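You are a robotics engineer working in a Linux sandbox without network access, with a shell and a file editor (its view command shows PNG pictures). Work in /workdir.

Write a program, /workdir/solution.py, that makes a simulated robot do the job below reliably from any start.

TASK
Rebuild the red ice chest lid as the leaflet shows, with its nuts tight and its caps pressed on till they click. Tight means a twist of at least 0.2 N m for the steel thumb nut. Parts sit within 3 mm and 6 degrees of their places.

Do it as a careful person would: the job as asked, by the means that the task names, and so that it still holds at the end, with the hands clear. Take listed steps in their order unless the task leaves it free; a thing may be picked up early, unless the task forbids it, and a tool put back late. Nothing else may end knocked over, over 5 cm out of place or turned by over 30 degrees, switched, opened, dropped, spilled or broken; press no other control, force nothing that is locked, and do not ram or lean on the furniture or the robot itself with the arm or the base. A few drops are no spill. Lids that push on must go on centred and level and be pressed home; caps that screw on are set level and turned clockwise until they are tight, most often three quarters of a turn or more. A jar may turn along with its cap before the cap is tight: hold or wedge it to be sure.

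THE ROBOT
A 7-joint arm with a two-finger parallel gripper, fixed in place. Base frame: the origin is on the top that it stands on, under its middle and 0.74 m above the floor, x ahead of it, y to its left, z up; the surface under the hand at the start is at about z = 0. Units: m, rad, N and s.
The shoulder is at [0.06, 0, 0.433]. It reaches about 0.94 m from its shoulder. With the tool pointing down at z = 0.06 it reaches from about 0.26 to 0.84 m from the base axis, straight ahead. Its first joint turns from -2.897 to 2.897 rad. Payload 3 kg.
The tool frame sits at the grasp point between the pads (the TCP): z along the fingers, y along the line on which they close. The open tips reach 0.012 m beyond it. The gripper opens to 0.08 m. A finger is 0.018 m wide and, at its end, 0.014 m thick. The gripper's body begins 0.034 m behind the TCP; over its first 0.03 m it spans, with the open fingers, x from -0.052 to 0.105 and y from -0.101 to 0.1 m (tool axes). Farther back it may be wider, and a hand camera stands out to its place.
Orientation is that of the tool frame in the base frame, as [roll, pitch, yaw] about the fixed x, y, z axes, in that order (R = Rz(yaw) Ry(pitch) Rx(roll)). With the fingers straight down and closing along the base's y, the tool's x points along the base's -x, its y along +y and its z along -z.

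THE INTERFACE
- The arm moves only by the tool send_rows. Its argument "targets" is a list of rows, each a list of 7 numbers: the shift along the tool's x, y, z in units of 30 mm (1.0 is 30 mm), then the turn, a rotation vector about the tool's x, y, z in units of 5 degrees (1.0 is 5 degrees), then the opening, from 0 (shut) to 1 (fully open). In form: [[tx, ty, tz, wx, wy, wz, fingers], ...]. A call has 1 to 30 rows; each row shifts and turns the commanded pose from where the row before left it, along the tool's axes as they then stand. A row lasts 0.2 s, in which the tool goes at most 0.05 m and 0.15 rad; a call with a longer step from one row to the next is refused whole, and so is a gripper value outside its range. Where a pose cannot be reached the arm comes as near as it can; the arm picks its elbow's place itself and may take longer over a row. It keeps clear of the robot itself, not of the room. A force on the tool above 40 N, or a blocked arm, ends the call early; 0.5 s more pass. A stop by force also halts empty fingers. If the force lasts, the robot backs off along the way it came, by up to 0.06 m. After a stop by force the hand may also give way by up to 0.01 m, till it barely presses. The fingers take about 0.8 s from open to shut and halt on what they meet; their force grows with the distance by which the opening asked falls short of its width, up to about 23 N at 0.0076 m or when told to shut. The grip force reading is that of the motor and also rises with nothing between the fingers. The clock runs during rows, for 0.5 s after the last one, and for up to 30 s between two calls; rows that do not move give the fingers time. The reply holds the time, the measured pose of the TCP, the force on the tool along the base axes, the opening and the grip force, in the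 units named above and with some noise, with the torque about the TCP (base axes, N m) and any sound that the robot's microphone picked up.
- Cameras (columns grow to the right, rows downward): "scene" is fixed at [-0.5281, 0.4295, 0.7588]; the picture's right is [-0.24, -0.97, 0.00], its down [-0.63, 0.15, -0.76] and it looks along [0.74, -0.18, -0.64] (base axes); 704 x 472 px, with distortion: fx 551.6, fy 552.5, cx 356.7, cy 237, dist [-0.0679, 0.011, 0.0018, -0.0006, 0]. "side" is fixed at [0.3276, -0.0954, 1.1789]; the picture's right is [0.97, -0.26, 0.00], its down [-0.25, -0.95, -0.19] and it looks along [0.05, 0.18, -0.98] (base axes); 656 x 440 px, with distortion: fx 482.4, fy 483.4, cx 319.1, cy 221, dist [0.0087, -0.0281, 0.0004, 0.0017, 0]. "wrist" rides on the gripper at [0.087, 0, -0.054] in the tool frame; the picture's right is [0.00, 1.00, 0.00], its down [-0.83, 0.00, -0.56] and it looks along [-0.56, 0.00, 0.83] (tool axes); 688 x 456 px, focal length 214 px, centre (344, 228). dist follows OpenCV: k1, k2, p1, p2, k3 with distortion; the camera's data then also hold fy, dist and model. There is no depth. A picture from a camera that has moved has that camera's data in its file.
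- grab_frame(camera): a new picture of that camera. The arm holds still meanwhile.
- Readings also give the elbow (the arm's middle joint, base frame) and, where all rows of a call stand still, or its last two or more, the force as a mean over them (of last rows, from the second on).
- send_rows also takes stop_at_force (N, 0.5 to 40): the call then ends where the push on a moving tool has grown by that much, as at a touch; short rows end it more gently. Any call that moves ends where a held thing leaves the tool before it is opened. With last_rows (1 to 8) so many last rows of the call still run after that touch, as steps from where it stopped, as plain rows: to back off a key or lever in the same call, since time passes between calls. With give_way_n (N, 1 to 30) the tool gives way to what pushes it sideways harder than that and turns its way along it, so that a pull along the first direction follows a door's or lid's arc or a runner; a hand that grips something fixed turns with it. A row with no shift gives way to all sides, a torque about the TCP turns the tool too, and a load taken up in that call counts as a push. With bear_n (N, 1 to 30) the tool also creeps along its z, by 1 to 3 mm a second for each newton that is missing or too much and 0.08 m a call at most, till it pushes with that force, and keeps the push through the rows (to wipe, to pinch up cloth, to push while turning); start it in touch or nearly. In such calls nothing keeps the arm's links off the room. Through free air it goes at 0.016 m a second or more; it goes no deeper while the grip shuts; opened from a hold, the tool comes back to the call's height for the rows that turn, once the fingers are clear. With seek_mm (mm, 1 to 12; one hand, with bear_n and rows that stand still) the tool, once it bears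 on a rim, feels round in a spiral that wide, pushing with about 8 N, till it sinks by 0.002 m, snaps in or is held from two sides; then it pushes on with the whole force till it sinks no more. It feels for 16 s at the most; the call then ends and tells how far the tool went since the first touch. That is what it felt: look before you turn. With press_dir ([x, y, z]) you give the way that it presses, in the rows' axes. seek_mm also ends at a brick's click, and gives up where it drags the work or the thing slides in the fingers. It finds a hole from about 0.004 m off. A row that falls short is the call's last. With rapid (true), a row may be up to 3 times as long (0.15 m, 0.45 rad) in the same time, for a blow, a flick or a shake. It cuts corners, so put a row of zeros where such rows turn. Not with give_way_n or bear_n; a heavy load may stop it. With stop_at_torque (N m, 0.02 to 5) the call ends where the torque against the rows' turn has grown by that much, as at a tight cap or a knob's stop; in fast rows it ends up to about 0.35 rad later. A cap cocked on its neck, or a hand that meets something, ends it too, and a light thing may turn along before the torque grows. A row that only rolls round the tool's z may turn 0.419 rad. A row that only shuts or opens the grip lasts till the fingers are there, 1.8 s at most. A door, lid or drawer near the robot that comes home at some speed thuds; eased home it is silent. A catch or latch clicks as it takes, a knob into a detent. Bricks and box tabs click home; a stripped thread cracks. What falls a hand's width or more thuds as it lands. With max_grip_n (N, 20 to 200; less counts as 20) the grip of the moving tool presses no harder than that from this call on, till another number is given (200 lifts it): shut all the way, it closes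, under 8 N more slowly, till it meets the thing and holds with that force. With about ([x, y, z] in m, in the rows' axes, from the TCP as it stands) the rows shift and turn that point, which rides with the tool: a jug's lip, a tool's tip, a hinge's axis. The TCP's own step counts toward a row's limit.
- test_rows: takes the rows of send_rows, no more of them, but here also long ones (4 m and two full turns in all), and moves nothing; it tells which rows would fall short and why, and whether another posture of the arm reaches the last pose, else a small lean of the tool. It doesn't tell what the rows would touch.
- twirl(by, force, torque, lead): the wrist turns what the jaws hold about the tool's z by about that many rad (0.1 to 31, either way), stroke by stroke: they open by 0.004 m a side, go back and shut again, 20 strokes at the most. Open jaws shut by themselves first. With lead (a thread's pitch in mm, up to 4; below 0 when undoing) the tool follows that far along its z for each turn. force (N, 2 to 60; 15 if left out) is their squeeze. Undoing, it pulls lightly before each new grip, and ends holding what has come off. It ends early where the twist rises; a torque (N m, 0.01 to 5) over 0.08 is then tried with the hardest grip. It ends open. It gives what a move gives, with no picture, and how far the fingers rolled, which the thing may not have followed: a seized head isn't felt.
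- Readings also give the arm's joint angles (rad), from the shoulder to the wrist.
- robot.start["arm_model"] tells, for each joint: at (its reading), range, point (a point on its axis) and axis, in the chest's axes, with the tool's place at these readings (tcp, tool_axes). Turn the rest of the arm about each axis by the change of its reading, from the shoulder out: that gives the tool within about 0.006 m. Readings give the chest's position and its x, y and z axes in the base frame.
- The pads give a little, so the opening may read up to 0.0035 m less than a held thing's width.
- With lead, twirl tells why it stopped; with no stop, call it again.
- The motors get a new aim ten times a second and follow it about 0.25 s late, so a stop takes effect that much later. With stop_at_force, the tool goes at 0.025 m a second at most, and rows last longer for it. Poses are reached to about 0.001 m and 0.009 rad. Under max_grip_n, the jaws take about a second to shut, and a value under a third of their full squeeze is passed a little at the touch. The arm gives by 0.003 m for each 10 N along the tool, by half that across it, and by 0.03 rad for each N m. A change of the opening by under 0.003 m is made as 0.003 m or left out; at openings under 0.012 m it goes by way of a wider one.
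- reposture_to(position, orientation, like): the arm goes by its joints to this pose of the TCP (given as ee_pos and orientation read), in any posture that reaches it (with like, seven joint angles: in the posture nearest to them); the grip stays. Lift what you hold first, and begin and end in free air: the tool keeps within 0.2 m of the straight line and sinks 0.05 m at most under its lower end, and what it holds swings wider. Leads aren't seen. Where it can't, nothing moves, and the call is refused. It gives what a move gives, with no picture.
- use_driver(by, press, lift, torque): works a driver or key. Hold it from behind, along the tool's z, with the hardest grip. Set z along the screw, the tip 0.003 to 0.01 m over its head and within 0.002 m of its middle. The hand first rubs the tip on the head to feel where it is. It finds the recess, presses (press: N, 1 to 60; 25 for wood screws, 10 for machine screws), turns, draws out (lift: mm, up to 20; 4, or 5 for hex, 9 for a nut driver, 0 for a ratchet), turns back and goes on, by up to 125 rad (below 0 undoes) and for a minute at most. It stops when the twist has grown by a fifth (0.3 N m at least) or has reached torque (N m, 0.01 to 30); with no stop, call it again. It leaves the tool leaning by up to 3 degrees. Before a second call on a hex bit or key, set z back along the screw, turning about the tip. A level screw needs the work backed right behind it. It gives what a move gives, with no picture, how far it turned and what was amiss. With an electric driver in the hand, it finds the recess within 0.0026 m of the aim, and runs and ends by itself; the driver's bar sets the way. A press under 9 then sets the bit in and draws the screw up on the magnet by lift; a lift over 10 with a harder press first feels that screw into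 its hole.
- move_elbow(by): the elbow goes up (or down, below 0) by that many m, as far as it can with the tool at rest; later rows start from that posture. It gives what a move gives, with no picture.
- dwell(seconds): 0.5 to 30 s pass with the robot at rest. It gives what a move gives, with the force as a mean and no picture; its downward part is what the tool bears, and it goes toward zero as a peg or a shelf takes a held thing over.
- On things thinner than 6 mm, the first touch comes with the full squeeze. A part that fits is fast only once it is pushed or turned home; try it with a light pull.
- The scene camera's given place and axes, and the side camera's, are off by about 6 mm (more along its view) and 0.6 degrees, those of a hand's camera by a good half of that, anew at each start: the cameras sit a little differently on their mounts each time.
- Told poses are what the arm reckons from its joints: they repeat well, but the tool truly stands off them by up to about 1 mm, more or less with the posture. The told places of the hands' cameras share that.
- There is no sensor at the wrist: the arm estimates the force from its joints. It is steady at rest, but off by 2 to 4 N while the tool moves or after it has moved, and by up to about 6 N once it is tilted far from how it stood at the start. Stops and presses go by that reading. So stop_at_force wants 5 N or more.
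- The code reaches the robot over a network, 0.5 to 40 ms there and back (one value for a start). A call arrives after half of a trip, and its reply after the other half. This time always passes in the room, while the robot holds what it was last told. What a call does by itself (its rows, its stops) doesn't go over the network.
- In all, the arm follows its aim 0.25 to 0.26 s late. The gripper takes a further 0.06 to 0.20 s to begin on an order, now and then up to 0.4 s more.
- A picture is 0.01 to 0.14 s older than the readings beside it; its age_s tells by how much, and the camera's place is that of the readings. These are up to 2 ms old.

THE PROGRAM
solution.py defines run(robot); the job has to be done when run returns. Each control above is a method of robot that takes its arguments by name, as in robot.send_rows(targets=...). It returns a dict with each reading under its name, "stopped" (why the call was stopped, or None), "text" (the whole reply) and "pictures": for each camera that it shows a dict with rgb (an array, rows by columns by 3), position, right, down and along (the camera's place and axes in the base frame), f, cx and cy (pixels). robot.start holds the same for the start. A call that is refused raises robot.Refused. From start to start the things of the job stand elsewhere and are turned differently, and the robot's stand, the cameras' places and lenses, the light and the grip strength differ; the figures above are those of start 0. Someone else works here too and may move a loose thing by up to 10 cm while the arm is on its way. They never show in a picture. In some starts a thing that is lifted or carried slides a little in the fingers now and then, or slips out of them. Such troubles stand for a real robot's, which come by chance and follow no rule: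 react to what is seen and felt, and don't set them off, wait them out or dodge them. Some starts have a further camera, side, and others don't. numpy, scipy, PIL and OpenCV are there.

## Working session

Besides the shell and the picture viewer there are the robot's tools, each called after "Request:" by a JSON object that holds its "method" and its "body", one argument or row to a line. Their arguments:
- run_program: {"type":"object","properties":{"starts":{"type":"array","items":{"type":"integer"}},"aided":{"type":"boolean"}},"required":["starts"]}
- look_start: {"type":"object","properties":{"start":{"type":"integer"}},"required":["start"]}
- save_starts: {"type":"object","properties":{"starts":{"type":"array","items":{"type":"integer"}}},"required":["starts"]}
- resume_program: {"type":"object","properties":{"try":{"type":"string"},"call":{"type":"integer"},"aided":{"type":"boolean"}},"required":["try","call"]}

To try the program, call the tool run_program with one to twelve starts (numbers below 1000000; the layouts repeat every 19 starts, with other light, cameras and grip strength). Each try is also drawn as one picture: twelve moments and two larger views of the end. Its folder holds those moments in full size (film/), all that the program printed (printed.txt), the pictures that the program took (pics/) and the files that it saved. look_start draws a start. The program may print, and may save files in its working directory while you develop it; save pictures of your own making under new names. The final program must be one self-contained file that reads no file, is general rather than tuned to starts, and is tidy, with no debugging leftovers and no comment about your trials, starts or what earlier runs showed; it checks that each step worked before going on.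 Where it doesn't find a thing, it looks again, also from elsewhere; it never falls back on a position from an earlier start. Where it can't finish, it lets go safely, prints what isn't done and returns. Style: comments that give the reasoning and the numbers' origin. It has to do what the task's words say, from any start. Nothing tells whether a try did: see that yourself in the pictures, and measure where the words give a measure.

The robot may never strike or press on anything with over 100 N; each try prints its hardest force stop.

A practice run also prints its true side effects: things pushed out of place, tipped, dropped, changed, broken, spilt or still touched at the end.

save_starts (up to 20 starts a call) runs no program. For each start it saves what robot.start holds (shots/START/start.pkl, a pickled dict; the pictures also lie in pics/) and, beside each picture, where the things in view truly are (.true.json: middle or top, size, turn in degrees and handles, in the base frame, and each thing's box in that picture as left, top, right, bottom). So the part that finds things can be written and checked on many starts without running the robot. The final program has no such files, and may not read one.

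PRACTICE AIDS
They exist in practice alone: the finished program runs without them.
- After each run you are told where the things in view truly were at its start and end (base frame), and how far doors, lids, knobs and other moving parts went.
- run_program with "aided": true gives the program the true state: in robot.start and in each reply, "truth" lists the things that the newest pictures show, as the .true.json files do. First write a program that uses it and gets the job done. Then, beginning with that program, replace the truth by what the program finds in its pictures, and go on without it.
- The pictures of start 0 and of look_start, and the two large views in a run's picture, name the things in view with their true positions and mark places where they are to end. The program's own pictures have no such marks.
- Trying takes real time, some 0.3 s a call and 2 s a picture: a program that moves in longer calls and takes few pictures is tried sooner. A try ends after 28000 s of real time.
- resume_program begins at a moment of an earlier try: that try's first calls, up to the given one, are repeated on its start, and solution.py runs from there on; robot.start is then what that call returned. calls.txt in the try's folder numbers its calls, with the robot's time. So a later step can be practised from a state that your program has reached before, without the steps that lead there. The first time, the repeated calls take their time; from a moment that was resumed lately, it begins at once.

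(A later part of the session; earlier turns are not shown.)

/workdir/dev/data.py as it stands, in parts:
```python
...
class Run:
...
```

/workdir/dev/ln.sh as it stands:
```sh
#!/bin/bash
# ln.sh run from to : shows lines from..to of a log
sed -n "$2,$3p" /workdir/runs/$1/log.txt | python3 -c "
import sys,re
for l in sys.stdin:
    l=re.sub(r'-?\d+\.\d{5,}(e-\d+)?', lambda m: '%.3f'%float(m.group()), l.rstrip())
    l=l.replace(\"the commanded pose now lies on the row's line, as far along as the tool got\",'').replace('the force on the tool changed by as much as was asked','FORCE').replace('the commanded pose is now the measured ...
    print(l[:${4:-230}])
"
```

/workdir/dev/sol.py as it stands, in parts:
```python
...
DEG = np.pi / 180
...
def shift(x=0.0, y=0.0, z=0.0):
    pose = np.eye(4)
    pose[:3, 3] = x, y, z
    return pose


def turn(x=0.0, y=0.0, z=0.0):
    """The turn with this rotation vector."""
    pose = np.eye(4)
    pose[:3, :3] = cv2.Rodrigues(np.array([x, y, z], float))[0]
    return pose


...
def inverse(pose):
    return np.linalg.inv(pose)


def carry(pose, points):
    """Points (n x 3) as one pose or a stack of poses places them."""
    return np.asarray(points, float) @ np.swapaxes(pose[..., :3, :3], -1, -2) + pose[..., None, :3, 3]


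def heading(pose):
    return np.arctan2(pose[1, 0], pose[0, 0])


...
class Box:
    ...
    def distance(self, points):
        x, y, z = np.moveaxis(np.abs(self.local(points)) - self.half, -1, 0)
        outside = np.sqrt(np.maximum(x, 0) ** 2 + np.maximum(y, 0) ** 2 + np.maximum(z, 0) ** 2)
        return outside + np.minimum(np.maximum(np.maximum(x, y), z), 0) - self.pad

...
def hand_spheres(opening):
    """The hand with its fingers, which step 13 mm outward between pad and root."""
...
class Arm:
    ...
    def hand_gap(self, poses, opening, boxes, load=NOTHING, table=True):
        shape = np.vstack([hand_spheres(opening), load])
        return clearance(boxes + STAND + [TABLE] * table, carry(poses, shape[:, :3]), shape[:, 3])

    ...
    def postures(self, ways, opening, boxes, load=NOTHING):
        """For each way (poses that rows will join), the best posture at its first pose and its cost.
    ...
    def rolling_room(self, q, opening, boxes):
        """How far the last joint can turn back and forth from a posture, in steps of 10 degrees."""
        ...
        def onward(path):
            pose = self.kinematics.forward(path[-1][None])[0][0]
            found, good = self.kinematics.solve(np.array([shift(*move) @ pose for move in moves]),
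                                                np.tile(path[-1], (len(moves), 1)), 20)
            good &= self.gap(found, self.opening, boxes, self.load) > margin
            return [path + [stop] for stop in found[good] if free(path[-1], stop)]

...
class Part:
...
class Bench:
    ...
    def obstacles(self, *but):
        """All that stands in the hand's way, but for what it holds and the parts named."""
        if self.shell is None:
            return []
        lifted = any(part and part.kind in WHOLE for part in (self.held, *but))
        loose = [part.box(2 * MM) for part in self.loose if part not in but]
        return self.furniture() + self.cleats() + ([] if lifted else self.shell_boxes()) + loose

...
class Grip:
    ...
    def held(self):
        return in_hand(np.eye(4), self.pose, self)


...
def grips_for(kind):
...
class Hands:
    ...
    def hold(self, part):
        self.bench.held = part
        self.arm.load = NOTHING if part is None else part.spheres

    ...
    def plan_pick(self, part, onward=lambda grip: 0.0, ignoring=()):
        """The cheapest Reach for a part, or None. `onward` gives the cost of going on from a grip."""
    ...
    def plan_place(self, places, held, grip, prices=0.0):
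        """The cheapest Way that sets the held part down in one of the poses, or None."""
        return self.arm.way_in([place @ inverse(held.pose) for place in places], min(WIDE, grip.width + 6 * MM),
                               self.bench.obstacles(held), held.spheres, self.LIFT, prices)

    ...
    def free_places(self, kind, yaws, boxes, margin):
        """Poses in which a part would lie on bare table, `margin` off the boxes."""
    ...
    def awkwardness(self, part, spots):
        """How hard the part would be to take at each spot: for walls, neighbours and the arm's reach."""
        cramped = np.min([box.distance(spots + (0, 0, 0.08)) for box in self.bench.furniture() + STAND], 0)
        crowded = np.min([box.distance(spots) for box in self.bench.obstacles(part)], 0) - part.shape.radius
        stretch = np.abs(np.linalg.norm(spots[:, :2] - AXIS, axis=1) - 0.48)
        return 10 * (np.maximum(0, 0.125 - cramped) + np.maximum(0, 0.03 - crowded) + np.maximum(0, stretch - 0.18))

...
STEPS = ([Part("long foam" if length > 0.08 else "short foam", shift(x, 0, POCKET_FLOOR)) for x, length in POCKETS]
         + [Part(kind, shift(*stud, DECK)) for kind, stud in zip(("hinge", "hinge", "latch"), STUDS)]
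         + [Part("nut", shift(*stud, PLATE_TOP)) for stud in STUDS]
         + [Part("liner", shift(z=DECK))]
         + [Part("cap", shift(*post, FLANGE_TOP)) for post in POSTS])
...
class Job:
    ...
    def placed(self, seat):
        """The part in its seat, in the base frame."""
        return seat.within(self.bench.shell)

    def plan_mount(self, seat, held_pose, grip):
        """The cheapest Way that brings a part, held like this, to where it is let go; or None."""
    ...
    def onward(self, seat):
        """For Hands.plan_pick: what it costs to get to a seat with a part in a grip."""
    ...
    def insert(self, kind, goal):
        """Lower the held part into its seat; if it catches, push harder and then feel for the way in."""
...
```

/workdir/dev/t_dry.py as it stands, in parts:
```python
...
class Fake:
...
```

```bash
cd /workdir; grep -n "#" runs/024_start81/log.txt | grep -v "hardship\|turns\|down \[\|follow" | sed -n '6,22p;70,120p' | cut -c1-200; s=$(grep -n "===== nut" runs/024_start81/log.txt | tail -1 | cut -d: -f1); bash dev/ln.sh 024_start81 $s $((s+75)) 220
```

```text
22:# leaflet [ -2. 239.]
51:# listed [('liner', [-0.01, 0.311], 0.78), ('long foam', [0.267, 0.306], 0.87), ('short foam', [0.197, 0.42], 0.86), ('long foam', [0.378, 0.253], 0.85), ('short foam', [0.312, -0.003], 0.67), ('hi
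66:# site [0.42 0.15] 90.00000000000001
82:# pick cap at [336. 192.   0.] cost 0.1 price 0.0 lean 0  
86:# inspect [('cap', 0.92, 48), ('nut', 0.38, 35)] [ 0.29 -0.71  0.  ]
103:# pick nut at [314.  30.   0.] cost 0.0 price 0.0 lean 0  
107:# inspect [('nut', 0.76, 71), ('cap', 0.4, 21)] [ 0.85 -0.27  0.  ]
124:# pick long foam at [-38. 146.   0.] cost 0.5 price 0.0 lean 0  
129:# inspect [('long foam', 1.0, 96), ('short foam', 0.77, 60)] [-0.05  0.41  0.  ]
133:# last look 0.98 85 [0.21 0.33 0.  ]
150:# pick long foam at [ 78. 186.   0.] cost 6.2 price 5.2 lean 15 rough 
155:# inspect [('long foam', 1.0, 96), ('short foam', 0.82, 64)] [ 1.42 -1.1   0.  ]
159:# last look 0.85 74 [-0.02 -0.84  0.  ]
185:# spot [ 0.4  -0.29  0.02] 0.58
193:# studied long foam [ 406.2  -290.31   14.54] 0.86 tilt 1.8256751804050955
194:# pick shell at [0.2  0.23 0.  ] cost 4.3 price 2.2 lean 30  
199:# shell 1.0 213 [-0.32  0.34  0.14 -0.58] [0.09 0.09 0.1  1.15]
544:# verify hinge 0.72 308 [-0.   -0.79] 0.4186390131353018
545:# TRUTH hinge leaf [-0.33  8.43  6.  ] 45.0 0 [0.026, 0.038]
546:# ===== latch cpu 100
547:# pick latch at [206. 152.   0.] cost 0.7 price 0.0 lean 0  
551:# inspect [('latch', 0.8, 148), ('hinge', 0.42, 85), ('hinge', 0.45, 95), ('latch', 0.41, 78)] [ 0.12 -0.64  0.  ]
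555:# last look 0.75 139 [-0.28  0.46  0.  ]
568:# shell 0.95 104 [-0.33  0.04  0.04 -0.4 ] [0.18 0.19 0.13 1.71]
585:# pressed [ 0.88 -0.    0.4 ]
595:# verify latch 0.86 356 [-0.05 -0.82] -0.41752615371451907
596:# TRUTH latch catch [ -0.25 -10.91   8.  ] 45.0 0 [0.026, 0.041]
597:# ===== nut cpu 102
598:# pick nut at [188.  68.   0.] cost 0.5 price 0.0 lean 0  
602:# inspect [('nut', 0.82, 77), ('cap', 0.29, 15)] [ 0.49 -0.09  0.  ]
611:# shell 0.98 82 [-0.06  0.61  0.48 -0.11] [0.21 0.3  0.19 2.57]
622:# room -220.0 70.00000000000001
659:# turned 1.0 57 -0.7046392847655281
662:# turned 1.0 46 -0.6744359303920905
665:# turned 1.0 34 -0.6373126407342805
668:# turned 1.0 41 -0.5144224087991532
671:# turned 1.0 44 -0.596829357645091
674:# turned 1.0 48 -0.7104897901519235
677:# turned 0.98 43 -0.6467520123500743
680:# turned 0.95 37 -0.5656360854589991
683:# turned 0.97 38 -0.7096781617811662
690:# turned 0.93 40 -0.7731912097177223
693:# turned 0.95 41 -0.8153526407086118
696:# turned 0.95 40 -0.7430006843326386
699:# turned 1.0 41 -0.8798673008772272
702:# turned 1.0 37 -0.8317474110239664
705:# turned 1.0 36 -0.7990977837526322
708:# turned 1.0 38 -0.8476017149306254
711:# turned 1.0 36 -0.7983954369993299
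714:# turned 1.0 29 -0.8038088599378398
717:# turned 1.0 20 -0.6861014213645973
720:# turned 0.96 27 -0.6912715187797643
723:# turned 0.98 45 -0.7410042426492184
726:# turned 0.98 61 -0.7485779460234454
729:# turned 1.0 57 -0.7570629532626629
732:# turned 1.0 45 -0.7775201486103366
735:# turned 1.0 47 -0.767441223448444
742:# turned 0.9 38 -3.6945836553518396
750:# pressed [-0.03  0.61  0.3 ]
760:# TRUTH steel thumb nut [0.05 1.07 9.  ] 20.0 0 [0.034, 0.052]
761:# ===== nut cpu 108
762:# pick nut at [ 330. -120.    0.] cost 0.6 price 0.0 lean 0  
766:# inspect [('nut', 0.79, 74)] [-0.26 -0.47  0.  ]
777:# shell 1.0 48 [ 0.11 -0.16 -0.01  0.85] [0.39 0.51 0.49 2.89]
788:# room -90.00000000000001 200.0
825:# turned 0.95 40 -0.5809972397088256
828:# turned 1.0 49 -0.4604914922994229
831:# turned 1.0 46 -0.5913801749621033
# ===== nut cpu 115
# pick nut at [ 150. -178.    0.] cost 10.7 price 2.1 lean 43
611 t866 rows [0,0,0,0,0,0,38.0,1] -> [0.5793,-0.013,0.1629] F [-1.78,-0.13,0.75] T [0.09,-0.17,0.1] op 0.0384 0.0
612 t868 repo [0.222,-0.069,0.079] -> [0.2212,-0.0693,0.0787] F [-1.1,-0.1,-0.1] T [-0.06,-0.06,-0.17] op 0.0384 0.0 q [-0.27,0.45,-0.07,2.8,-0.05,0.63,-0.03]
613 grab_frame pic 139
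# inspect [('nut',0.86,74),('cap',0.44,22)] [-1.35  0.77  0.  ]
614 t869 rows [1.1,0.4,41.0,0,0,0,38.0,2] -> [0.194,-0.0614,0.0501] F [0.5,-0.3,1.1] T [0.04,0.02,0.0] op 0.0384 0.1
615 t870 rows [0,0,35.0,0,0,0,38.0,2] 6 -> [0.1797,-0.058,0.0335] F [-0.5,-0.4,1.6] T [-0.04,-0.04,-0.09] op 0.0384 0.0 <<out of reach,approached as far as the arm can: row 2 (row 2: the arm would meet the robot's body; 
##  the fingers did not get down to the nut; trying again
616 t872 rows [-0.2,0.3,-62.0,0.1,0.2,-0.2,38.0,4] -> [0.2211,-0.0686,0.0793] F [1.2,-0.3,2.4] T [-0.15,0.07,-0.14] op 0.0384 0.0
617 t873 rows [0,0,0,0,0,0,80,1] -> [0.221,-0.0686,0.0791] F [1.09,-0.36,2.37] T [-0.13,0.05,-0.11] op 0.0794 0.0
618 t874 repo [0.295,-0.126,0.093] -> [0.2946,-0.1259,0.093] F [-0.1,0.2,1.9] T [-0.08,-0.04,0.01] op 0.0794 0.1 q [-0.52,0.45,0.02,2.59,0.01,0.81,0.01]
619 grab_frame pic 140
620 t876 repo [0.287,-0.016,0.09] -> [0.2866,-0.0152,0.0901] F [2.2,-2.2,0.4] T [0.03,0.07,-0.39] op 0.0794 0.1 q [0.19,0.42,-0.14,2.72,-0.16,0.69,-0.06]
621 t878 repo [0.242,0.068,0.093] -> [0.241,0.0681,0.0928] F [0.3,-1.3,-0.9] T [-0.09,0.11,-0.13] op 0.0794 0.1 q [0.88,0.39,-0.28,2.85,-0.35,0.58,-0.11]
622 grab_frame pic 141
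623 t883 repo [0.249,-0.126,0.115] -> [0.2486,-0.1253,0.1152] F [-0.5,-0.4,1.7] T [0.04,0.04,-0.12] op 0.0794 0.0 q [0.9,0.56,-0.96,2.91,1.05,0.51,2.01]
624 t884 repo [0.209,-0.056,0.095] -> [0.2085,-0.0562,0.0953] F [-0.9,0.2,1.5] T [0.07,-0.17,-0.01] op 0.0794 0.1 q [0.9,0.49,-0.63,3.0,1.35,0.39,2.02]
625 grab_frame pic 142
# listed [('nut',[0.172,-0.055],0.84)]
# pick nut at [ 148.5 -178.     0. ] cost 11.0 price 2.1 lean 43
626 t890 rows [0,0,0,0,0,0,38.0,1] -> [0.2084,-0.0563,0.0952] F [-0.92,0.23,1.51] T [0.03,-0.17,-0.05] op 0.0378 0.1
627 t892 repo [0.248,-0.125,0.115] -> [0.2479,-0.1258,0.1145] F [-0.7,-0.2,1.4] T [-0.08,0.05,-0.06] op 0.0378 0.1 q [0.9,0.56,-0.95,2.91,1.06,0.51,2.01]
628 t895 repo [0.223,-0.055,0.079] -> [0.2226,-0.0557,0.0784] F [-0.1,-0.9,0.3] T [-0.23,-0.01,-0.25] op 0.0378 0.1 q [-0.07,0.46,-0.12,2.82,-0.16,0.62,-0.04]
629 grab_frame pic 143
# inspect [('nut',0.87,75),('cap',0.44,22)] [-0.08 -0.7   0.  ]
630 t896 rows [0.1,-0.7,40.1,0,0,0,38.0,2] -> [0.1958,-0.0559,0.0495] F [0.2,-0.1,1.4] T [-0.08,0.02,-0.04] op 0.0378 0.1
631 t897 rows [0,0,35.0,0,0,0,38.0,2] 6 -> [0.1807,-0.0555,0.0338] F [-0.8,-1.0,0.7] T [-0.06,-0.01,-0.22] op 0.0378 0.2 <<out of reach,approached as far as the arm can: row 2 (row 2: the arm would meet the robot's body;
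##  the fingers did not get down to the nut; trying again
632 t899 rows [0.1,-0.5,-61.5,-0.1,-0.1,0.1,38.0,4] -> [0.2224,-0.056,0.0787] F [-0.5,-1.0,-0.8] T [-0.12,0.07,-0.23] op 0.0378 0.0
633 t900 rows [0,0,0,0,0,0,80,1] -> [0.2222,-0.0565,0.0787] F [-0.87,-1.37,-0.77] T [-0.01,0,-0.24] op 0.0794 0.0
634 t902 repo [0.295,-0.126,0.093] -> [0.2949,-0.1268,0.0929] F [-1.2,0.4,1.2] T [-0.1,-0.02,-0.04] op 0.0794 0.1 q [-0.51,0.45,0,2.59,0.02,0.8,0.0]
635 grab_frame pic 144
636 t904 repo [0.287,-0.016,0.09] -> [0.2869,-0.0165,0.0902] F [-0.9,-1.4,0.2] T [-0.09,-0.12,-0.16] op 0.0794 0.0 q [0.19,0.42,-0.14,2.72,-0.16,0.69,-0.06]
637 t905 repo [0.242,0.068,0.093] -> [0.2415,0.0679,0.0931] F [-0.4,-0.9,0.8] T [0.02,-0.03,-0.05] op 0.0794 0.2 q [0.89,0.39,-0.29,2.85,-0.35,0.58,-0.11]
638 grab_frame pic 145
639 t910 repo [0.249,-0.126,0.115] -> [0.2484,-0.1261,0.1158] F [-1.4,0.1,1.3] T [0.04,-0.12,-0.13] op 0.0794 0.0 q [0.9,0.56,-0.95,2.91,1.05,0.5,2.01]
640 t911 repo [0.209,-0.057,0.095] -> [0.2082,-0.0565,0.0956] F [-1.2,0.5,0.5] T [-0.01,-0.19,-0.03] op 0.0794 0.1 q [0.91,0.5,-0.64,3.0,1.36,0.39,2.01]
641 grab_frame pic 146
# listed [('nut',[0.172,-0.056],0.85)]
# pick nut at [ 148.94 -178.      0.  ] cost 11.1 price 2.8 lean 55
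642 t917 rows [0,0,0,0,0,0,38.0,1] -> [0.2085,-0.0569,0.0955] F [-1.11,0.49,0.56] T [0,-0.18,-0.03] op 0.0384 0.1
643 t919 repo [0.22,-0.035,0.063] -> [0.2198,-0.035,0.0633] F [-0.2,-0.4,1.2] T [-0.14,-0.07,-0.05] op 0.0384 0.0 q [0.23,0.56,-0.32,2.79,0.67,0.65,1.0]
644 t921 repo [0.231,-0.083,0.064] -> [0.2311,-0.0834,0.0635] F [0.8,-0.2,1.5] T [-0.23,0.01,-0.08] op 0.0384 0.0 q [-0.42,0.62,-0.02,2.58,0,0.9,-0.02]
645 grab_frame pic 147
# inspect [('nut',0.77,69),('cap',0.29,15)] [-0.6   0.29  0.  ]
646 t922 rows [0.4,0,40.5,0,0,0,38.0,2] -> [0.2007,-0.069,0.0406] F [-0.7,-1.4,1.5] T [-0.02,-0.14,-0.15] op 0.0384 0.1
647 t924 rows [0,0,35.0,0,0,0,38.0,2] 6 -> [0.1749,-0.0569,0.0205] F [0.5,-1.7,1.1] T [-0.02,0,-0.13] op 0.0384 0.0
648 t925 rows [0,0,0,0,0,0,0,1] 200 -> [0.1749,-0.0569,0.0204] F [0.44,-1.66,1.14] T [0,-0.01,-0.13] op 0.024 34.7
649 t927 rows [18.1,-3.7,-61.3,0,0,0,0,7] -> [0.2086,-0.0772,0.0709] F [-0.7,-0.9,1.1] T [-0.02,-0.16,-0.19] op 0.024 35.0
   inhand [ 0.5  0.5 -0.1] yaw -42.2 tilt 0
##  there is no free spot for the nut; trying again
650 t928 rows [0,0,0,0,0,0,0,1] 200 -> [0.2087,-0.0772,0.0706] F [-0.56,-0.81,1.24] T [-0.03,-0.17,-0.19] op 0.024 35.2
   inhand [-0.   0.4  0.3] yaw -42.2 tilt 0
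##  there is no free spot for the nut; trying again
651 t929 rows [0,0,0,0,0,0,0,1] 200 -> [0.2087,-0.0772,0.0706] F [-0.57,-0.81,1.27] T [-0.04,-0.17,-0.19] op 0.024 35.6
   inhand [-0.   0.4  0.3] yaw -42.2 tilt 0
##  there is no free spot for the nut; trying again
652 t930 rows [0,0,0,0,0,0,0,1] 200 -> [0.2087,-0.0772,0.0706] F [-0.58,-0.82,1.27] T [-0.04,-0.18,-0.19] op 0.024 35.2
   inhand [-0.   0.4  0.3] yaw -42.2 tilt 0
##  there is no free spot for the nut; trying again
653 t931 rows [0,0,0,0,0,0,0,1] 200 -> [0.2087,-0.0773,0.0706] F [-0.56,-0.82,1.28] T [-0.03,-0.17,-0.18] op 0.024 35.4
   inhand [0.  0.5 0.4] yaw -42.2 tilt 0
##  there is no free spot for the nut; trying again
654 t932 rows [0,0,0,0,0,0,0,1] 200 -> [0.2087,-0.0773,0.0706] F [-0.57,-0.81,1.27] T [-0.05,-0.17,-0.19] op 0.024 34.6
   inhand [0.  0.5 0.4] yaw -42.2 tilt 0
##  there is no free spot for the nut; trying again
655 t932 rows [0,0,0,0,0,0,0,1] 200 -> [0.2087,-0.0773,0.0706] F [-0.58,-0.82,1.27] T [-0.04,-0.17,-0.18] op 0.024 35.3
   inhand [0.  0.5 0.4] yaw -42.2 tilt 0
##  there is no free spot for the nut; trying again
656 t933 rows [0,0,0,0,0,0,0,1] 200 -> [0.2087,-0.0772,0.0706] F [-0.6,-0.83,1.27] T [-0.04,-0.18,-0.18] op 0.024 35.2
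   inhand [-0.   0.4  0.3] yaw -42.2 tilt 0
##  there is no free spot for the nut; trying again
```

```bash
cd /workdir/dev; cat > replay.py <<'EOF'
"""A Job in the state that a run had at one of its troubles."""
from t_dry import *
from data import Run
def job_at(name,k,layout):
    R=Run(name); s=R.d['end'] if k is None else R.d['troubles'][k]
    r=Fake(layout); job=Job(r); b,a=job.bench,job.arm
    b.frame,b.nest,b.shell,b.leaflet,b.bounds=(s[x] for x in ('frame','nest','shell','leaflet','bounds'))
    b.wood=np.unpackbits(s['wood']).reshape(len(b.LINE),-1).astype(bool)
    b.loose=[Part(*p) for p in s['loose']]; b.mounted=[STEPS[i] for i in s['mounted']]
    a.reading=dict(s['reading'],text='',stopped=None); a.aim=r.aim=a.pose; r.q=a.joints; r.op=a.opening
    if s['held']: job.hands.hold(Part(*s['held'],1.0))
    print(s.get('why'),'bounds',b.bounds); return job,R
EOF
cat > /tmp/r.py <<'EOF'
import sys; sys.path.insert(0,'/workdir/dev')
from replay import *
job,R=job_at('024_start81',2,5); b,a,h=job.bench,job.arm,job.hands
seat=STEPS[9]; print((inverse(b.frame)@job.placed(seat).pose)[:3,3], job.placed(seat).pose[:3,3])
g=grips_for('nut')[0]; print(g.price, job.plan_mount(seat,g.held,g))
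pose=job.placed(seat).pose@shift(z=0.0057)
places=[pose@turn(z=y) for y in np.arange(0,6.28,15*DEG)]
P=np.array([p@inverse(g.held) for p in places]); boxes=b.obstacles()
print((a.hand_gap(P,0.032,boxes)*1e3).round())
q,c=a.postures(P[:,None],0.032,boxes); print(c)
print([a.rolling_room(x,0.032,boxes) for x,k in zip(q,c) if np.isfinite(k)])
h.grip=min(grips_for('nut'),key=lambda g:np.abs(g.held[:3,2]-b.held.pose[:3,2]).sum())
print([(p.kind,(inverse(b.frame)@p.pose)[:2,3].round(2)) for p in b.loose])
places=h.free_places('nut',(0,),b.obstacles(),0.015); print(len(places))
spots=places[:,:3,3]; price=np.linalg.norm(spots[:,:2]-a.pose[:2,3],axis=1)+h.awkwardness(b.held,spots)
for i in np.argsort(price)[:12]:
    ch=[places[i]@turn(z=y) for y in np.arange(0,360,30)*DEG]
    w=h.plan_place(ch,b.held,h.grip); r=w and h.plan_pick(Part('nut',ch[w.choice],1.0),job.onward(seat))
    print(spots[i],price[i].round(2),w and w.cost,r and r.way.cost)
EOF
python3 /tmp/r.py
```

```text
there is no free spot for the nut bounds [np.float64(0.6150000000000014), np.float64(-0.37999999999999956), np.float64(0.43000000000000116)]
[0.51 0.13 0.03] [ 0.65 -0.08  0.03]
0.0 Way(cost=np.float64(0.6071755715873484), poses=array([[[-0.99,  0.11,  0.  ,  0.65],
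        [ 0.11,  0.99,  0.  , -0.08],
        [ 0.  ,  0.  , -1.  ,  0.11],
        [ 0.  ,  0.  ,  0.  ,  1.  ]],

       [[-0.99,  0.11,  0.  ,  0.65],
        [ 0.11,  0.99,  0.  , -0.08],
        [ 0.  ,  0.  , -1.  ,  0.06],
        [ 0.  ,  0.  ,  0.  ,  1.  ]]]), posture=array([-0.14,  0.68, -0.  ,  2.01, -0.  ,  0.45, -0.04]), choice=np.int64(9))
[-1. -0.  6.  8. 11. 15. 15. 15. 11.  8.  8.  5. -1. -0.  6.  8. 11.  2. -3. -3.  4.  8.  8.  5.]
[ inf  inf 0.18 0.16 0.15 0.14 0.12 0.11 0.1  0.09 0.1  0.11  inf  inf 0.15 0.16 0.18 0.19  inf  inf 0.23 0.24 0.26 0.57]
[[14, 1], [13, 2], [11, 4], [10, 5], [8, 7], [7, 8], [5, 10], [4, 11], [2, 13], [1, 14], [4, 1], [3, 2], [1, 4], [0, 5], [3, 0], [2, 2], [0, 3], [1, 5]]
[('liner', array([-0.24, -0.05])), ('cap', array([0.28, 0.13])), ('cap', array([ 0.33, -0.05])), ('cap', array([ 0.28, -0.01])), ('cap', array([ 0.37, -0.22])), ('cap', array([0.24, 0.06]))]
333
[ 0.32 -0.16  0.  ] 0.14 None None
[ 0.34 -0.14  0.  ] 0.15 None None
[ 0.3  -0.18  0.  ] 0.16 None None
[ 0.34 -0.18  0.  ] 0.17 None None
[ 0.24 -0.25  0.  ] 0.17 None None
[ 0.36 -0.16  0.  ] 0.18 None None
[ 0.34 -0.1   0.  ] 0.19 None None
[ 0.21 -0.27  0.  ] 0.19 None None
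[ 0.36 -0.21  0.  ] 0.2 None None
[ 0.38 -0.18  0.  ] 0.21 None None
[ 0.26 -0.27  0.  ] 0.21 None None
[ 0.4  -0.16  0.  ] 0.21 None None
```

```bash
cd /workdir; for s in 77 80 82 83 84 86 89 91; do echo "== $s"; grep -n "passed 40\|the force on the tool pass" runs/024_start$s/log.txt | cut -c1-260; grep -n "out of reach" runs/024_start$s/log.txt | cut -c1-330; done
```

```text
== 77
1027:655 t1050 send_rows [0.0, -0.0, 20.6, -0.0, -0.0, -0.0, 0.0, 11] 25 -> [0.2631, -0.2248, 0.0596] F [1.2, -0.8, 0.5] T [0.02, -0.1, 0.27] op 0.0 0.0 <<heard: snap | stops so far: 1, the hardest at 40 N | stopped in row 9: the force on the tool passed its l
688:438 t701 send_rows [34.1, 0.0, -36.6, -0.0, 0.0, -0.0, 0.0, 3] -> [0.173, -0.0646, 0.0262] F [-1.0, -1.0, -0.1] T [0.26, -0.2, -0.04] op 0.0235 33.7 <<out of reach, approached as far as the arm can: row 1 (row 1: the arm would meet the robot's body; short by 0.015 m and 0.0 rad)>>
690:##  a move with the nut was stopped: out of reach; trying again
== 80
== 82
1258:816 t1072 send_rows [-0.0, -0.0, 15.0, 0.0, -0.0, -0.0, 12.0, 8] 11 -> [0.1591, -0.2802, 0.0638] F [0.3, -0.5, 0.3] T [0.12, 0.01, -0.04] op 0.0119 0.0 <<stops so far: 1, the hardest at 40 N | stopped in row 8: the force on the tool passed its limit at 40
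1533:991 t1377 send_rows [0.0, -0.0, 20.6, -0.0, 0.0, 0.0, 0.0, 11] 25 -> [0.0182, -0.3008, 0.0591] F [0.0, -1.2, -0.8] T [0.16, -0.22, 0.13] op 0.0 0.1 <<heard: snap | stops so far: 2, the hardest at 40 N | stopped in row 9: the force on the tool passed its l
1585:1021 t1421 send_rows [0.1, 0.0, 20.6, 0.0, 0.0, -0.0, 0.0, 11] 25 -> [0.0056, -0.3655, 0.0591] F [1.1, -1.7, -1.7] T [0.23, -0.04, 0.12] op 0.0007 0.0 <<heard: snap | stops so far: 3, the hardest at 40 N | stopped in row 9: the force on the tool passed it
== 83
702:427 t604 send_rows [0.0, 0.0, 15.0, -0.0, -0.0, -0.0, 12.0, 8] 11 -> [-0.0135, -0.3185, 0.0647] F [-1.1, 0.5, -2.3] T [0.01, -0.23, -0.09] op 0.0118 0.1 <<stops so far: 1, the hardest at 40 N | stopped in row 8: the force on the tool passed its limit at 40
1057:672 t892 send_rows [0.0, 0.0, 0.0, 0.0, 0.0, 0.0, 0.0, 1] 200 -> [0.2222, 0.2649, 0.029] F [-1.25, 0.85, 3.39] T [-0.05, -0.19, 0.02] op 0.0179 28.7 <<stops so far: 2, the hardest at 40 N | stopped in row 1: the force on the tool passed its limit at 40 N 
1179:741 t998 send_rows [-0.1, -0.0, 20.6, 0.0, 0.0, -0.0, 0.0, 11] 25 -> [-0.0483, -0.3356, 0.0601] F [-0.4, 2.4, -1.9] T [-0.11, -0.04, -0.09] op 0.0 0.0 <<heard: snap | stops so far: 3, the hardest at 40 N | stopped in row 8: the force on the tool passed it
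== 84
== 86
68:42 t81 send_rows [0.0, 0.0, 35.0, 0.0, -0.0, 0.0, 55.0, 2] 6 -> [0.4245, -0.3364, 0.0385] F [-1.3, -1.4, 1.3] T [-0.03, -0.12, 0.24] op 0.055 0.0 <<stops so far: 1, the hardest at 40 N | stopped in row 2: the force on the tool passed its limit at 40 N (the 
69:43 t82 send_rows [0.9, -1.5, 9.5, 0.5, -0.1, -0.0, 55.0, 1] 9.0 -> [0.4254, -0.336, 0.0356] F [-1.2, 0.0, 5.2] T [-0.16, -0.03, 0.29] op 0.0549 0.0 <<stops so far: 2, the hardest at 40 N | stopped in row 1: the force on the tool passed its limit at 40 N (th
802:532 t844 send_rows [0.0, 0.1, 15.0, -0.0, 0.0, -0.0, 12.0, 8] 11 -> [0.1834, -0.3094, 0.0643] F [-1.1, 0.6, 1.7] T [-0.03, -0.18, 0.12] op 0.0115 0.0 <<stops so far: 3, the hardest at 40 N | stopped in row 8: the force on the tool passed its limit at 40 N 
== 89
355:216 t313 send_rows [0.0, 0.0, 0.0, 0.0, 0.0, 0.0, 0.0, 1] 200 -> [0.8644, -0.1081, 0.0151] F [-0.87, -0.1, 0.47] T [0.03, 0.06, 0.01] op 0.0493 22.0 <<stops so far: 1, the hardest at 40 N | stopped in row 1: the force on the tool passed its limit at 40 N (
== 91
1067:696 t1127 send_rows [-0.0, 0.0, 20.6, 0.0, 0.0, -0.0, 0.0, 11] 25 -> [0.3729, 0.045, 0.0597] F [-0.5, -0.3, 2.2] T [0.06, -0.06, -0.07] op 0.0003 0.8 <<heard: snap | stops so far: 1, the hardest at 40 N | stopped in row 8: the force on the tool passed its
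```

```bash
cd /workdir; bash dev/ln.sh 024_start86 58 100 250; cat > /tmp/r.py <<'EOF'
import sys; sys.path.insert(0,'/workdir/dev')
from replay import *
job,R=job_at('024_start86',0,10); b,a,h=job.bench,job.arm,job.hands
P=a.pose; sh=hand_spheres(0.055); C=carry(P,sh[:,:3])
print(inverse(b.frame)@P, (inverse(b.frame)@b.leaflet)[:3,3], heading(inverse(b.frame)@b.leaflet)/DEG)
for i,box in enumerate(b.obstacles()):
    d=box.distance(C)-sh[:,3]
    if d.min()<0.012: print(i,(inverse(b.frame)@box.frame)[:3,3],d.min()*1e3,sh[d.argmin()]*1e3)
for k in (0,1):
  job,R=job_at('024_start81',k,5); b,a,h=job.bench,job.arm,job.hands
  P=a.pose; print(a.hand_gap(np.array([P,P@shift(z=0.013)]),0.038,[],table=False)*1e3)
EOF
python3 /tmp/r.py
```

```text
# hardship cap 0.5
# hardship cap 0.1
# hardship cap 0.1
# ===== long foam cpu 23
# pick long foam at [  4. 167.   0.] cost 1.4 price 0.3 lean 0
38 t76 rows [0,0,0,0,0,0,55.0,1] -> [0.2796,-0.3011,0.1628] F [-0.43,-0.39,0.22] T [-0.02,-0.12,0.28] op 0.055 0.1
39 t78 repo [0.422,-0.334,0.104] -> [0.4227,-0.3344,0.1037] F [-1.8,-0.3,0.5] T [-0.12,-0.22,0.19] op 0.055 0.0 q [-0.72,0.53,-0.02,2.36,0.04,0.25,1.05]
40 grab_frame pic 15
# inspect [('long foam',0.83,80),('short foam',0.65,51)] [ 0.63 -0.95  0.  ]
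41 t79 rows [-0.8,1.4,40,0,0,-1.4,55.0,2] -> [0.4234,-0.3356,0.0637] F [-0.5,-1.0,-0.1] T [-0.06,-0.1,0.25] op 0.055 0.1
42 t81 rows [0,0,35.0,0,0,0,55.0,2] 6 -> [0.4245,-0.3364,0.0385] F [-1.3,-1.4,1.3] T [-0.03,-0.12,0.24] op 0.055 0.0 <<stops so far: 1,the hardest at 40 N | stopped in row 2: the force on the tool passed its limit at 40 N (the readings are from after
43 t82 rows [0.9,-1.5,9.5,0.5,-0.1,0,55.0,1] 9.0 -> [0.4254,-0.336,0.0356] F [-1.2,0,5.2] T [-0.16,-0.03,0.29] op 0.0549 0.0 <<stops so far: 2,the hardest at 40 N | stopped in row 1: the force on the tool passed its limit at 40 N (the readings are fr
##  the fingers did not get down to the long foam; trying again
44 t84 rows [0.3,-1.3,-68.4,1.2,0.1,0.1,55.0,4] -> [0.4233,-0.3339,0.1024] F [-0.5,-2.4,2.8] T [0.2,-0.07,0.12] op 0.055 0.1 <<stops so far: 2,the hardest at 40 N>>
45 t85 rows [0,0,0,0,0,0,80,1] -> [0.4234,-0.3341,0.1024] F [-0.38,-2.4,3.0] T [0.2,-0.06,0.13] op 0.08 0.1 <<stops so far: 2,the hardest at 40 N>>
46 t88 repo [0.478,-0.315,0.162] -> [0.4778,-0.3157,0.1625] F [-1.2,-2.4,-1.1] T [0.18,-0.26,0.26] op 0.08 0.0 q [-0.66,0.42,0.01,2.3,-0.01,0.42,-0.64] <<stops so far: 2,the hardest at 40 N>>
47 grab_frame pic 16
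48 t90 repo [0.401,-0.316,0.127] -> [0.4015,-0.3162,0.1269] F [-2.0,-1.5,2.4] T [0.2,-0.2,0.21] op 0.08 0.1 q [-1.19,0.46,0.4,2.51,0.24,0.15,0.49] <<stops so far: 2,the hardest at 40 N>>
49 t92 repo [0.326,-0.317,0.136] -> [0.3251,-0.3166,0.1355] F [0.2,-1.2,-0.3] T [-0.09,-0.09,0.19] op 0.08 0.0 q [-1.77,0.51,0.82,2.72,0.47,-0.13,1.62] <<stops so far: 2,the hardest at 40 N>>
50 grab_frame pic 17
51 t95 repo [0.429,-0.342,0.136] -> [0.4288,-0.3426,0.1359] F [-0.2,-1.8,1.5] T [-0.07,0,0.24] op 0.08 0.1 q [-1.01,0.53,0.2,2.17,0.21,0.72,0.57] <<stops so far: 2,the hardest at 40 N>>
52 grab_frame pic 18
# listed [('short foam',[0.4,-0.21],0.9),('long foam',[0.438,-0.37],0.87),('cap',[0.368,-0.214],0.47),('nut',[0.372,-0.254],0.43)]
# pick long foam at [ 58.95 177.63   0.  ] cost 3.1 price 2.3 lean 0
53 t98 rows [0,0,0,0,0,0,80,1] -> [0.4291,-0.3424,0.1362] F [-0.31,-1.87,1.73] T [-0.03,-0.08,0.25] op 0.08 0.0 <<stops so far: 2,the hardest at 40 N>>
54 t100 repo [0.417,-0.385,0.104] -> [0.4171,-0.3853,0.1038] F [-0.1,-2.6,0.9] T [0.29,-0.05,0.23] op 0.08 0.0 q [-0.8,0.58,-0.02,2.25,0.03,0.31,0.99] <<stops so far: 2,the hardest at 40 N>>
55 grab_frame pic 19
# inspect [('long foam',0.88,84),('short foam',0.68,53)] [-0.76 -1.13  0.  ]
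56 t101 rows [-2.2,0.7,40,0,0,-3.4,80,2] -> [0.4176,-0.3871,0.0639] F [0.5,-0.5,0.7] T [-0.19,0.07,0.2] op 0.08 0.0 <<stops so far: 2,the hardest at 40 N>>
57 t103 rows [0,0,35.0,0,0,0,80,2] 6 -> [0.4173,-0.3872,0.0287] F [-0.2,-2.3,1.3] T [0.13,-0.03,0.31] op 0.08 0.1 <<stops so far: 2,the hardest at 40 N>>
58 grab_frame pic 20
# last look 0.66 56 [ 0.13 -0.02  0.  ]
59 t105 rows [0,0,0,0,0,0,0,1] 22 -> [0.4177,-0.3871,0.0294] F [-0.35,-2.42,1.8] T [0.1,-0.04,0.33] op 0.0285 11.8 <<stops so far: 2,the hardest at 40 N>>
60 t106 rows [0,0,-50,0,0,0,0,3] -> [0.4178,-0.3876,0.0792] F [-0.2,-1.5,0.4] T [0.07,-0.03,0.24] op 0.025 17.7 <<stops so far: 2,the hardest at 40 N>>
   inhand [ 3.1 -0.5  0.1] yaw -0.3 tilt 0
61 t111 rows [188.5,-6.7,-11.6,0.1,-0.1,-101.7,0,18] -> [0.28,-0.2229,0.0911] F [0,-1.2,-0.9] T [0.11,-0.05,0.19] op 0.025 19.3 <<stops so far: 2,the hardest at 40 N>>
   inhand [ 3.1 -0.1  0. ] yaw 0.1 tilt 1
62 t112 repo [0.28,-0.222,0.091] -> [0.2805,-0.2227,0.0906] F [-0.8,-2.0,1.0] T [0.04,-0.07,0.26] op 0.025 18.3 q [-0.73,0.42,-0.2,2.85,-0.58,-0.14,-0.34] <<stops so far: 2,the hardest at 40 N>>
   inhand [ 2.6 -0.4  0.5] yaw 0.1 tilt 0
63 t113 repo [0.28,-0.222,0.091] -> [0.2804,-0.2229,0.0906] F [-0.9,-0.3,0.6] T [-0.08,0.1,0.18] op 0.025 18.7 q [-0.73,0.42,-0.19,2.85,-0.58,-0.14,-0.34] <<stops so far: 2,the hardest at 40 N>>
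   inhand [ 2.5 -0.1  0.5] yaw -0.0 tilt 0
64 t114 repo [0.28,-0.222,0.091] -> [0.2803,-0.2225,0.0909] F [-1.6,-0.9,-0.8] T [0.06,-0.21,0.12] op 0.025 18.1 q [-0.77,0.41,-0.05,2.88,-0.14,-0.15,-0.68] <<stops so far: 2,the hardest at 40 N>>
   inhand [ 2.4 -0.5  0.8] yaw -0.0 tilt 0
the fingers did not get down to the long foam bounds [np.float64(0.6150000000000014), np.float64(-0.37499999999999956), np.float64(0.4350000000000013)]
[[-0.97  0.23  0.01  0.03]
 [ 0.23  0.97  0.02  0.17]
 [-0.    0.02 -1.    0.04]
 [ 0.    0.    0.    1.  ]] [0.01 0.24 0.  ] -1.0
0 [0.01 0.4  0.08] 3.4343440113628785 [ 13.  94. -42.  11.]
21 [0.   0.17 0.02] 2.3702478435656857 [ -6.  -30.5   9.    3. ]
the fingers did not get down to the nut bounds [np.float64(0.6150000000000014), np.float64(-0.37999999999999956), np.float64(0.43000000000000116)]
[15.02  7.23]
the fingers did not get down to the nut bounds [np.float64(0.6150000000000014), np.float64(-0.37999999999999956), np.float64(0.43000000000000116)]
[17.52  7.7 ]
```

```bash
cd /workdir; ls dev dev/src; wc -l dev/src/*; cat dev/build.sh; cat dev/tail_log.py; cat dev/tail_run.py
```

```text
dev:
base0.py
build.sh
cam.py
coarse0.py
crops.py
data.py
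ed.py
fit0.py
inhand.py
lg.sh
ln.sh
m1.py
m2.py
m3.py
mont.py
pp.py
replay.py
show.py
sol.py
src
src_v2
src_v3
t_5.py
t_cal.py
t_carve.py
t_close.py
t_det.py
t_dims.py
t_dry.py
t_far.py
t_feas.py
t_foam.py
t_held.py
t_held2.py
t_held3.py
t_lay.py
t_leaf.py
t_leaf2.py
t_leaf3.py
t_liner.py
t_liner2.py
t_near.py
t_near2.py
t_nut.py
t_pick.py
t_shell.py
t_stray.py
tail_log.py
tail_run.py
tail_survey.py
twist.py
wallview.py
x.py
x_cap.py
x_carry.py
x_drag.py
x_nut.py

dev/src:
00_head.py
10_geometry.py
20_robot.py
30_shapes.py
40_vision.py
45_finding.py
50_bench.py
60_hands.py
70_job.py
80_run.py
    40 dev/src/00_head.py
   110 dev/src/10_geometry.py
   408 dev/src/20_robot.py
   219 dev/src/30_shapes.py
   261 dev/src/40_vision.py
   163 dev/src/45_finding.py
   445 dev/src/50_bench.py
   525 dev/src/60_hands.py
   509 dev/src/70_job.py
    31 dev/src/80_run.py
  2711 total
#!/bin/bash
# build.sh [tail.py ...] : concatenates the sources (and optional development tails) into solution.py
cd /workdir; cat dev/src/*.py > dev/sol.py; cat dev/sol.py "$@" > solution.py; python3 -c "import ast;ast.parse(open('solution.py').read())"
class Logged:
    """Development only."""
    PLAIN = ("t", "ee_pos", "orientation", "force", "mean force", "ft_torque", "opening", "gripper_force", "joint angles", "elbow", "chest position", "chest axes", "joints allow a turn about the tool's z of")
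    def __init__(self, robot):
        self.r = robot; self.start = robot.start; self.Refused = robot.Refused; self.n = 0
        self.f = open("log.txt", "w"); self.pics = []; self.last = robot.start; self.truth = robot.start.get("truth")
        global say, LOG, note
        np.set_printoptions(suppress=True, precision=2, linewidth=200)
        note = lambda *w: self.note('#', *w)
        LOG = self
        def say(*w):
            print(*w); self.note("## ", *w)
    def note(self, *w):
        print(*w, file=self.f, flush=True)
    def __getattr__(self, name):
        def call(**k):
            self.n += 1
            short = {a: (np.round(np.sum(b, 0)[:6] * [30, 30, 30, 5, 5, 5], 1).tolist() + [round(b[-1][6] * 80, 1), len(b)] if a == "targets" else np.round(b, 3).tolist() if isinstance(b, (list, float)) else b) for a, b in k.items() if a not in ("like", "orientation")}
            try:
                r = getattr(self.r, name)(**k)
            except self.Refused as e:
                self.note(self.n, name, k if name == "reposture_to" else short, "REFUSED", e); raise
            if name == "grab_frame":
                self.truth = r.get("truth"); self.note(self.n, name, "pic", len(self.pics))
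                self.pics.append(dict(n=self.n, truth=self.truth, reading={a: self.last[a] for a in ("ee_pos", "orientation", "opening")}, held=(lambda h: h and (h.kind, h.pose))(self.__dict__.get("job") and self.job.bench.held), shell=self.__dict__.get("job") and self.job.bench.shell))
            elif "ee_pos" in r:
                self.last = r
                extra = " | ".join(l for l in r["text"].split("\n") if l and l.split(":")[0] not in self.PLAIN)
                self.note(self.n, f"t{r['t']:.0f}", name, *short.values(), "->", r["ee_pos"], "F", r.get("mean force", r["force"]), "T", r["ft_torque"], "op", r["opening"], r["gripper_force"], *(["q", np.round(r["joint angles"], 2).tolist()] if name == "reposture_to" else []), "<<" + extra + ">>" if extra else "")
            else:
                self.note(self.n, name, *short.values(), r["text"][:200])
            job = self.__dict__.get("job")
            if job and job.bench.held and r.get("truth") and "ee_pos" in r:
                held = job.bench.held
                T = shift(*r["ee_pos"]); T[:3, :3] = Rotation.from_euler("xyz", r["orientation"]).as_matrix()
                c = (T @ held.box().frame)[:3, 3]
                ts = [t for t in r["truth"] if held.kind.split()[0] in t["name"]]
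                if ts:
                    t = min(ts, key=lambda t: np.linalg.norm(t["centre"] - c))
                    self.note("   inhand", (T[:3, :3].T @ (t["centre"] - c) / MM).round(1), "yaw", round(wrap(t["yaw"] * DEG - heading(T @ held.pose), np.pi) / DEG, 1), "tilt", t["tilt"])
            return r
        return call


_run, _init, _mount, _recover = run, Job.__init__, Job.mount, Job.recover
def run(robot):
    import pickle, time, traceback
    robot = Logged(robot)
    troubles = []
    def dump(job):
        b = job.bench
        return dict(n=robot.n, pic=len(robot.pics), frame=b.frame, nest=b.nest, shell=b.shell, leaflet=b.leaflet, wood=np.packbits(b.wood), bounds=b.bounds,
                    loose=[(p.kind, p.pose.copy(), p.merit) for p in b.loose], mounted=[STEPS.index(p) for p in b.mounted],
                    held=b.held and (b.held.kind, b.held.pose), strays=[(p.kind, p.pose) for p in b.strays],
                    reading={a: job.arm.reading[a] for a in ("ee_pos", "orientation", "opening", "joint angles")})
    def init(self, r):
        _init(self, r); robot.job = self
    def recover(self, trouble):
        troubles.append(dict(dump(self), why=str(trouble)))
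        _recover(self, trouble)
    def mount(self, seat):
        note("=====", seat.kind, "cpu", round(time.process_time()))
        _mount(self, seat)
        for t in robot.truth or []:
            c = carry(inverse(self.placed(seat).pose), [t["centre"]])[0]
            if np.linalg.norm(c) < 0.03 and seat.kind.split()[0] in t["name"]: note("TRUTH", t["name"], c / MM, t["yaw"], t["tilt"], t["foot_top_z"])
    _pick = Hands.pick
    def pick(self, reach):
        g = reach.grip
        note("pick", reach.part.kind, "at", (inverse(self.bench.frame) @ reach.part.pose)[:3, 3] / MM, "cost", round(float(reach.way.cost), 1), "price", round(float(g.price), 1), "lean", round(np.arccos(-reach.way.poses[-1][2, 2]) / DEG), "rough" * g.rough, "awry" * bool(reach.part.awry))
        return _pick(self, reach)
    Job.__init__, Job.mount, Job.recover, Hands.pick = init, mount, recover, pick
    try:
        _run(robot)
    except Exception:
        note(traceback.format_exc()); raise
    finally:
        job = robot.job
        pickle.dump(dict(pics=robot.pics, mount=job.eyes.mount, shell=job.bench.shell, deck=job.eyes.deck_colour, lens=job.eyes.lens.pose, troubles=troubles, end=dump(job)), open("state.pkl", "wb"))
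```

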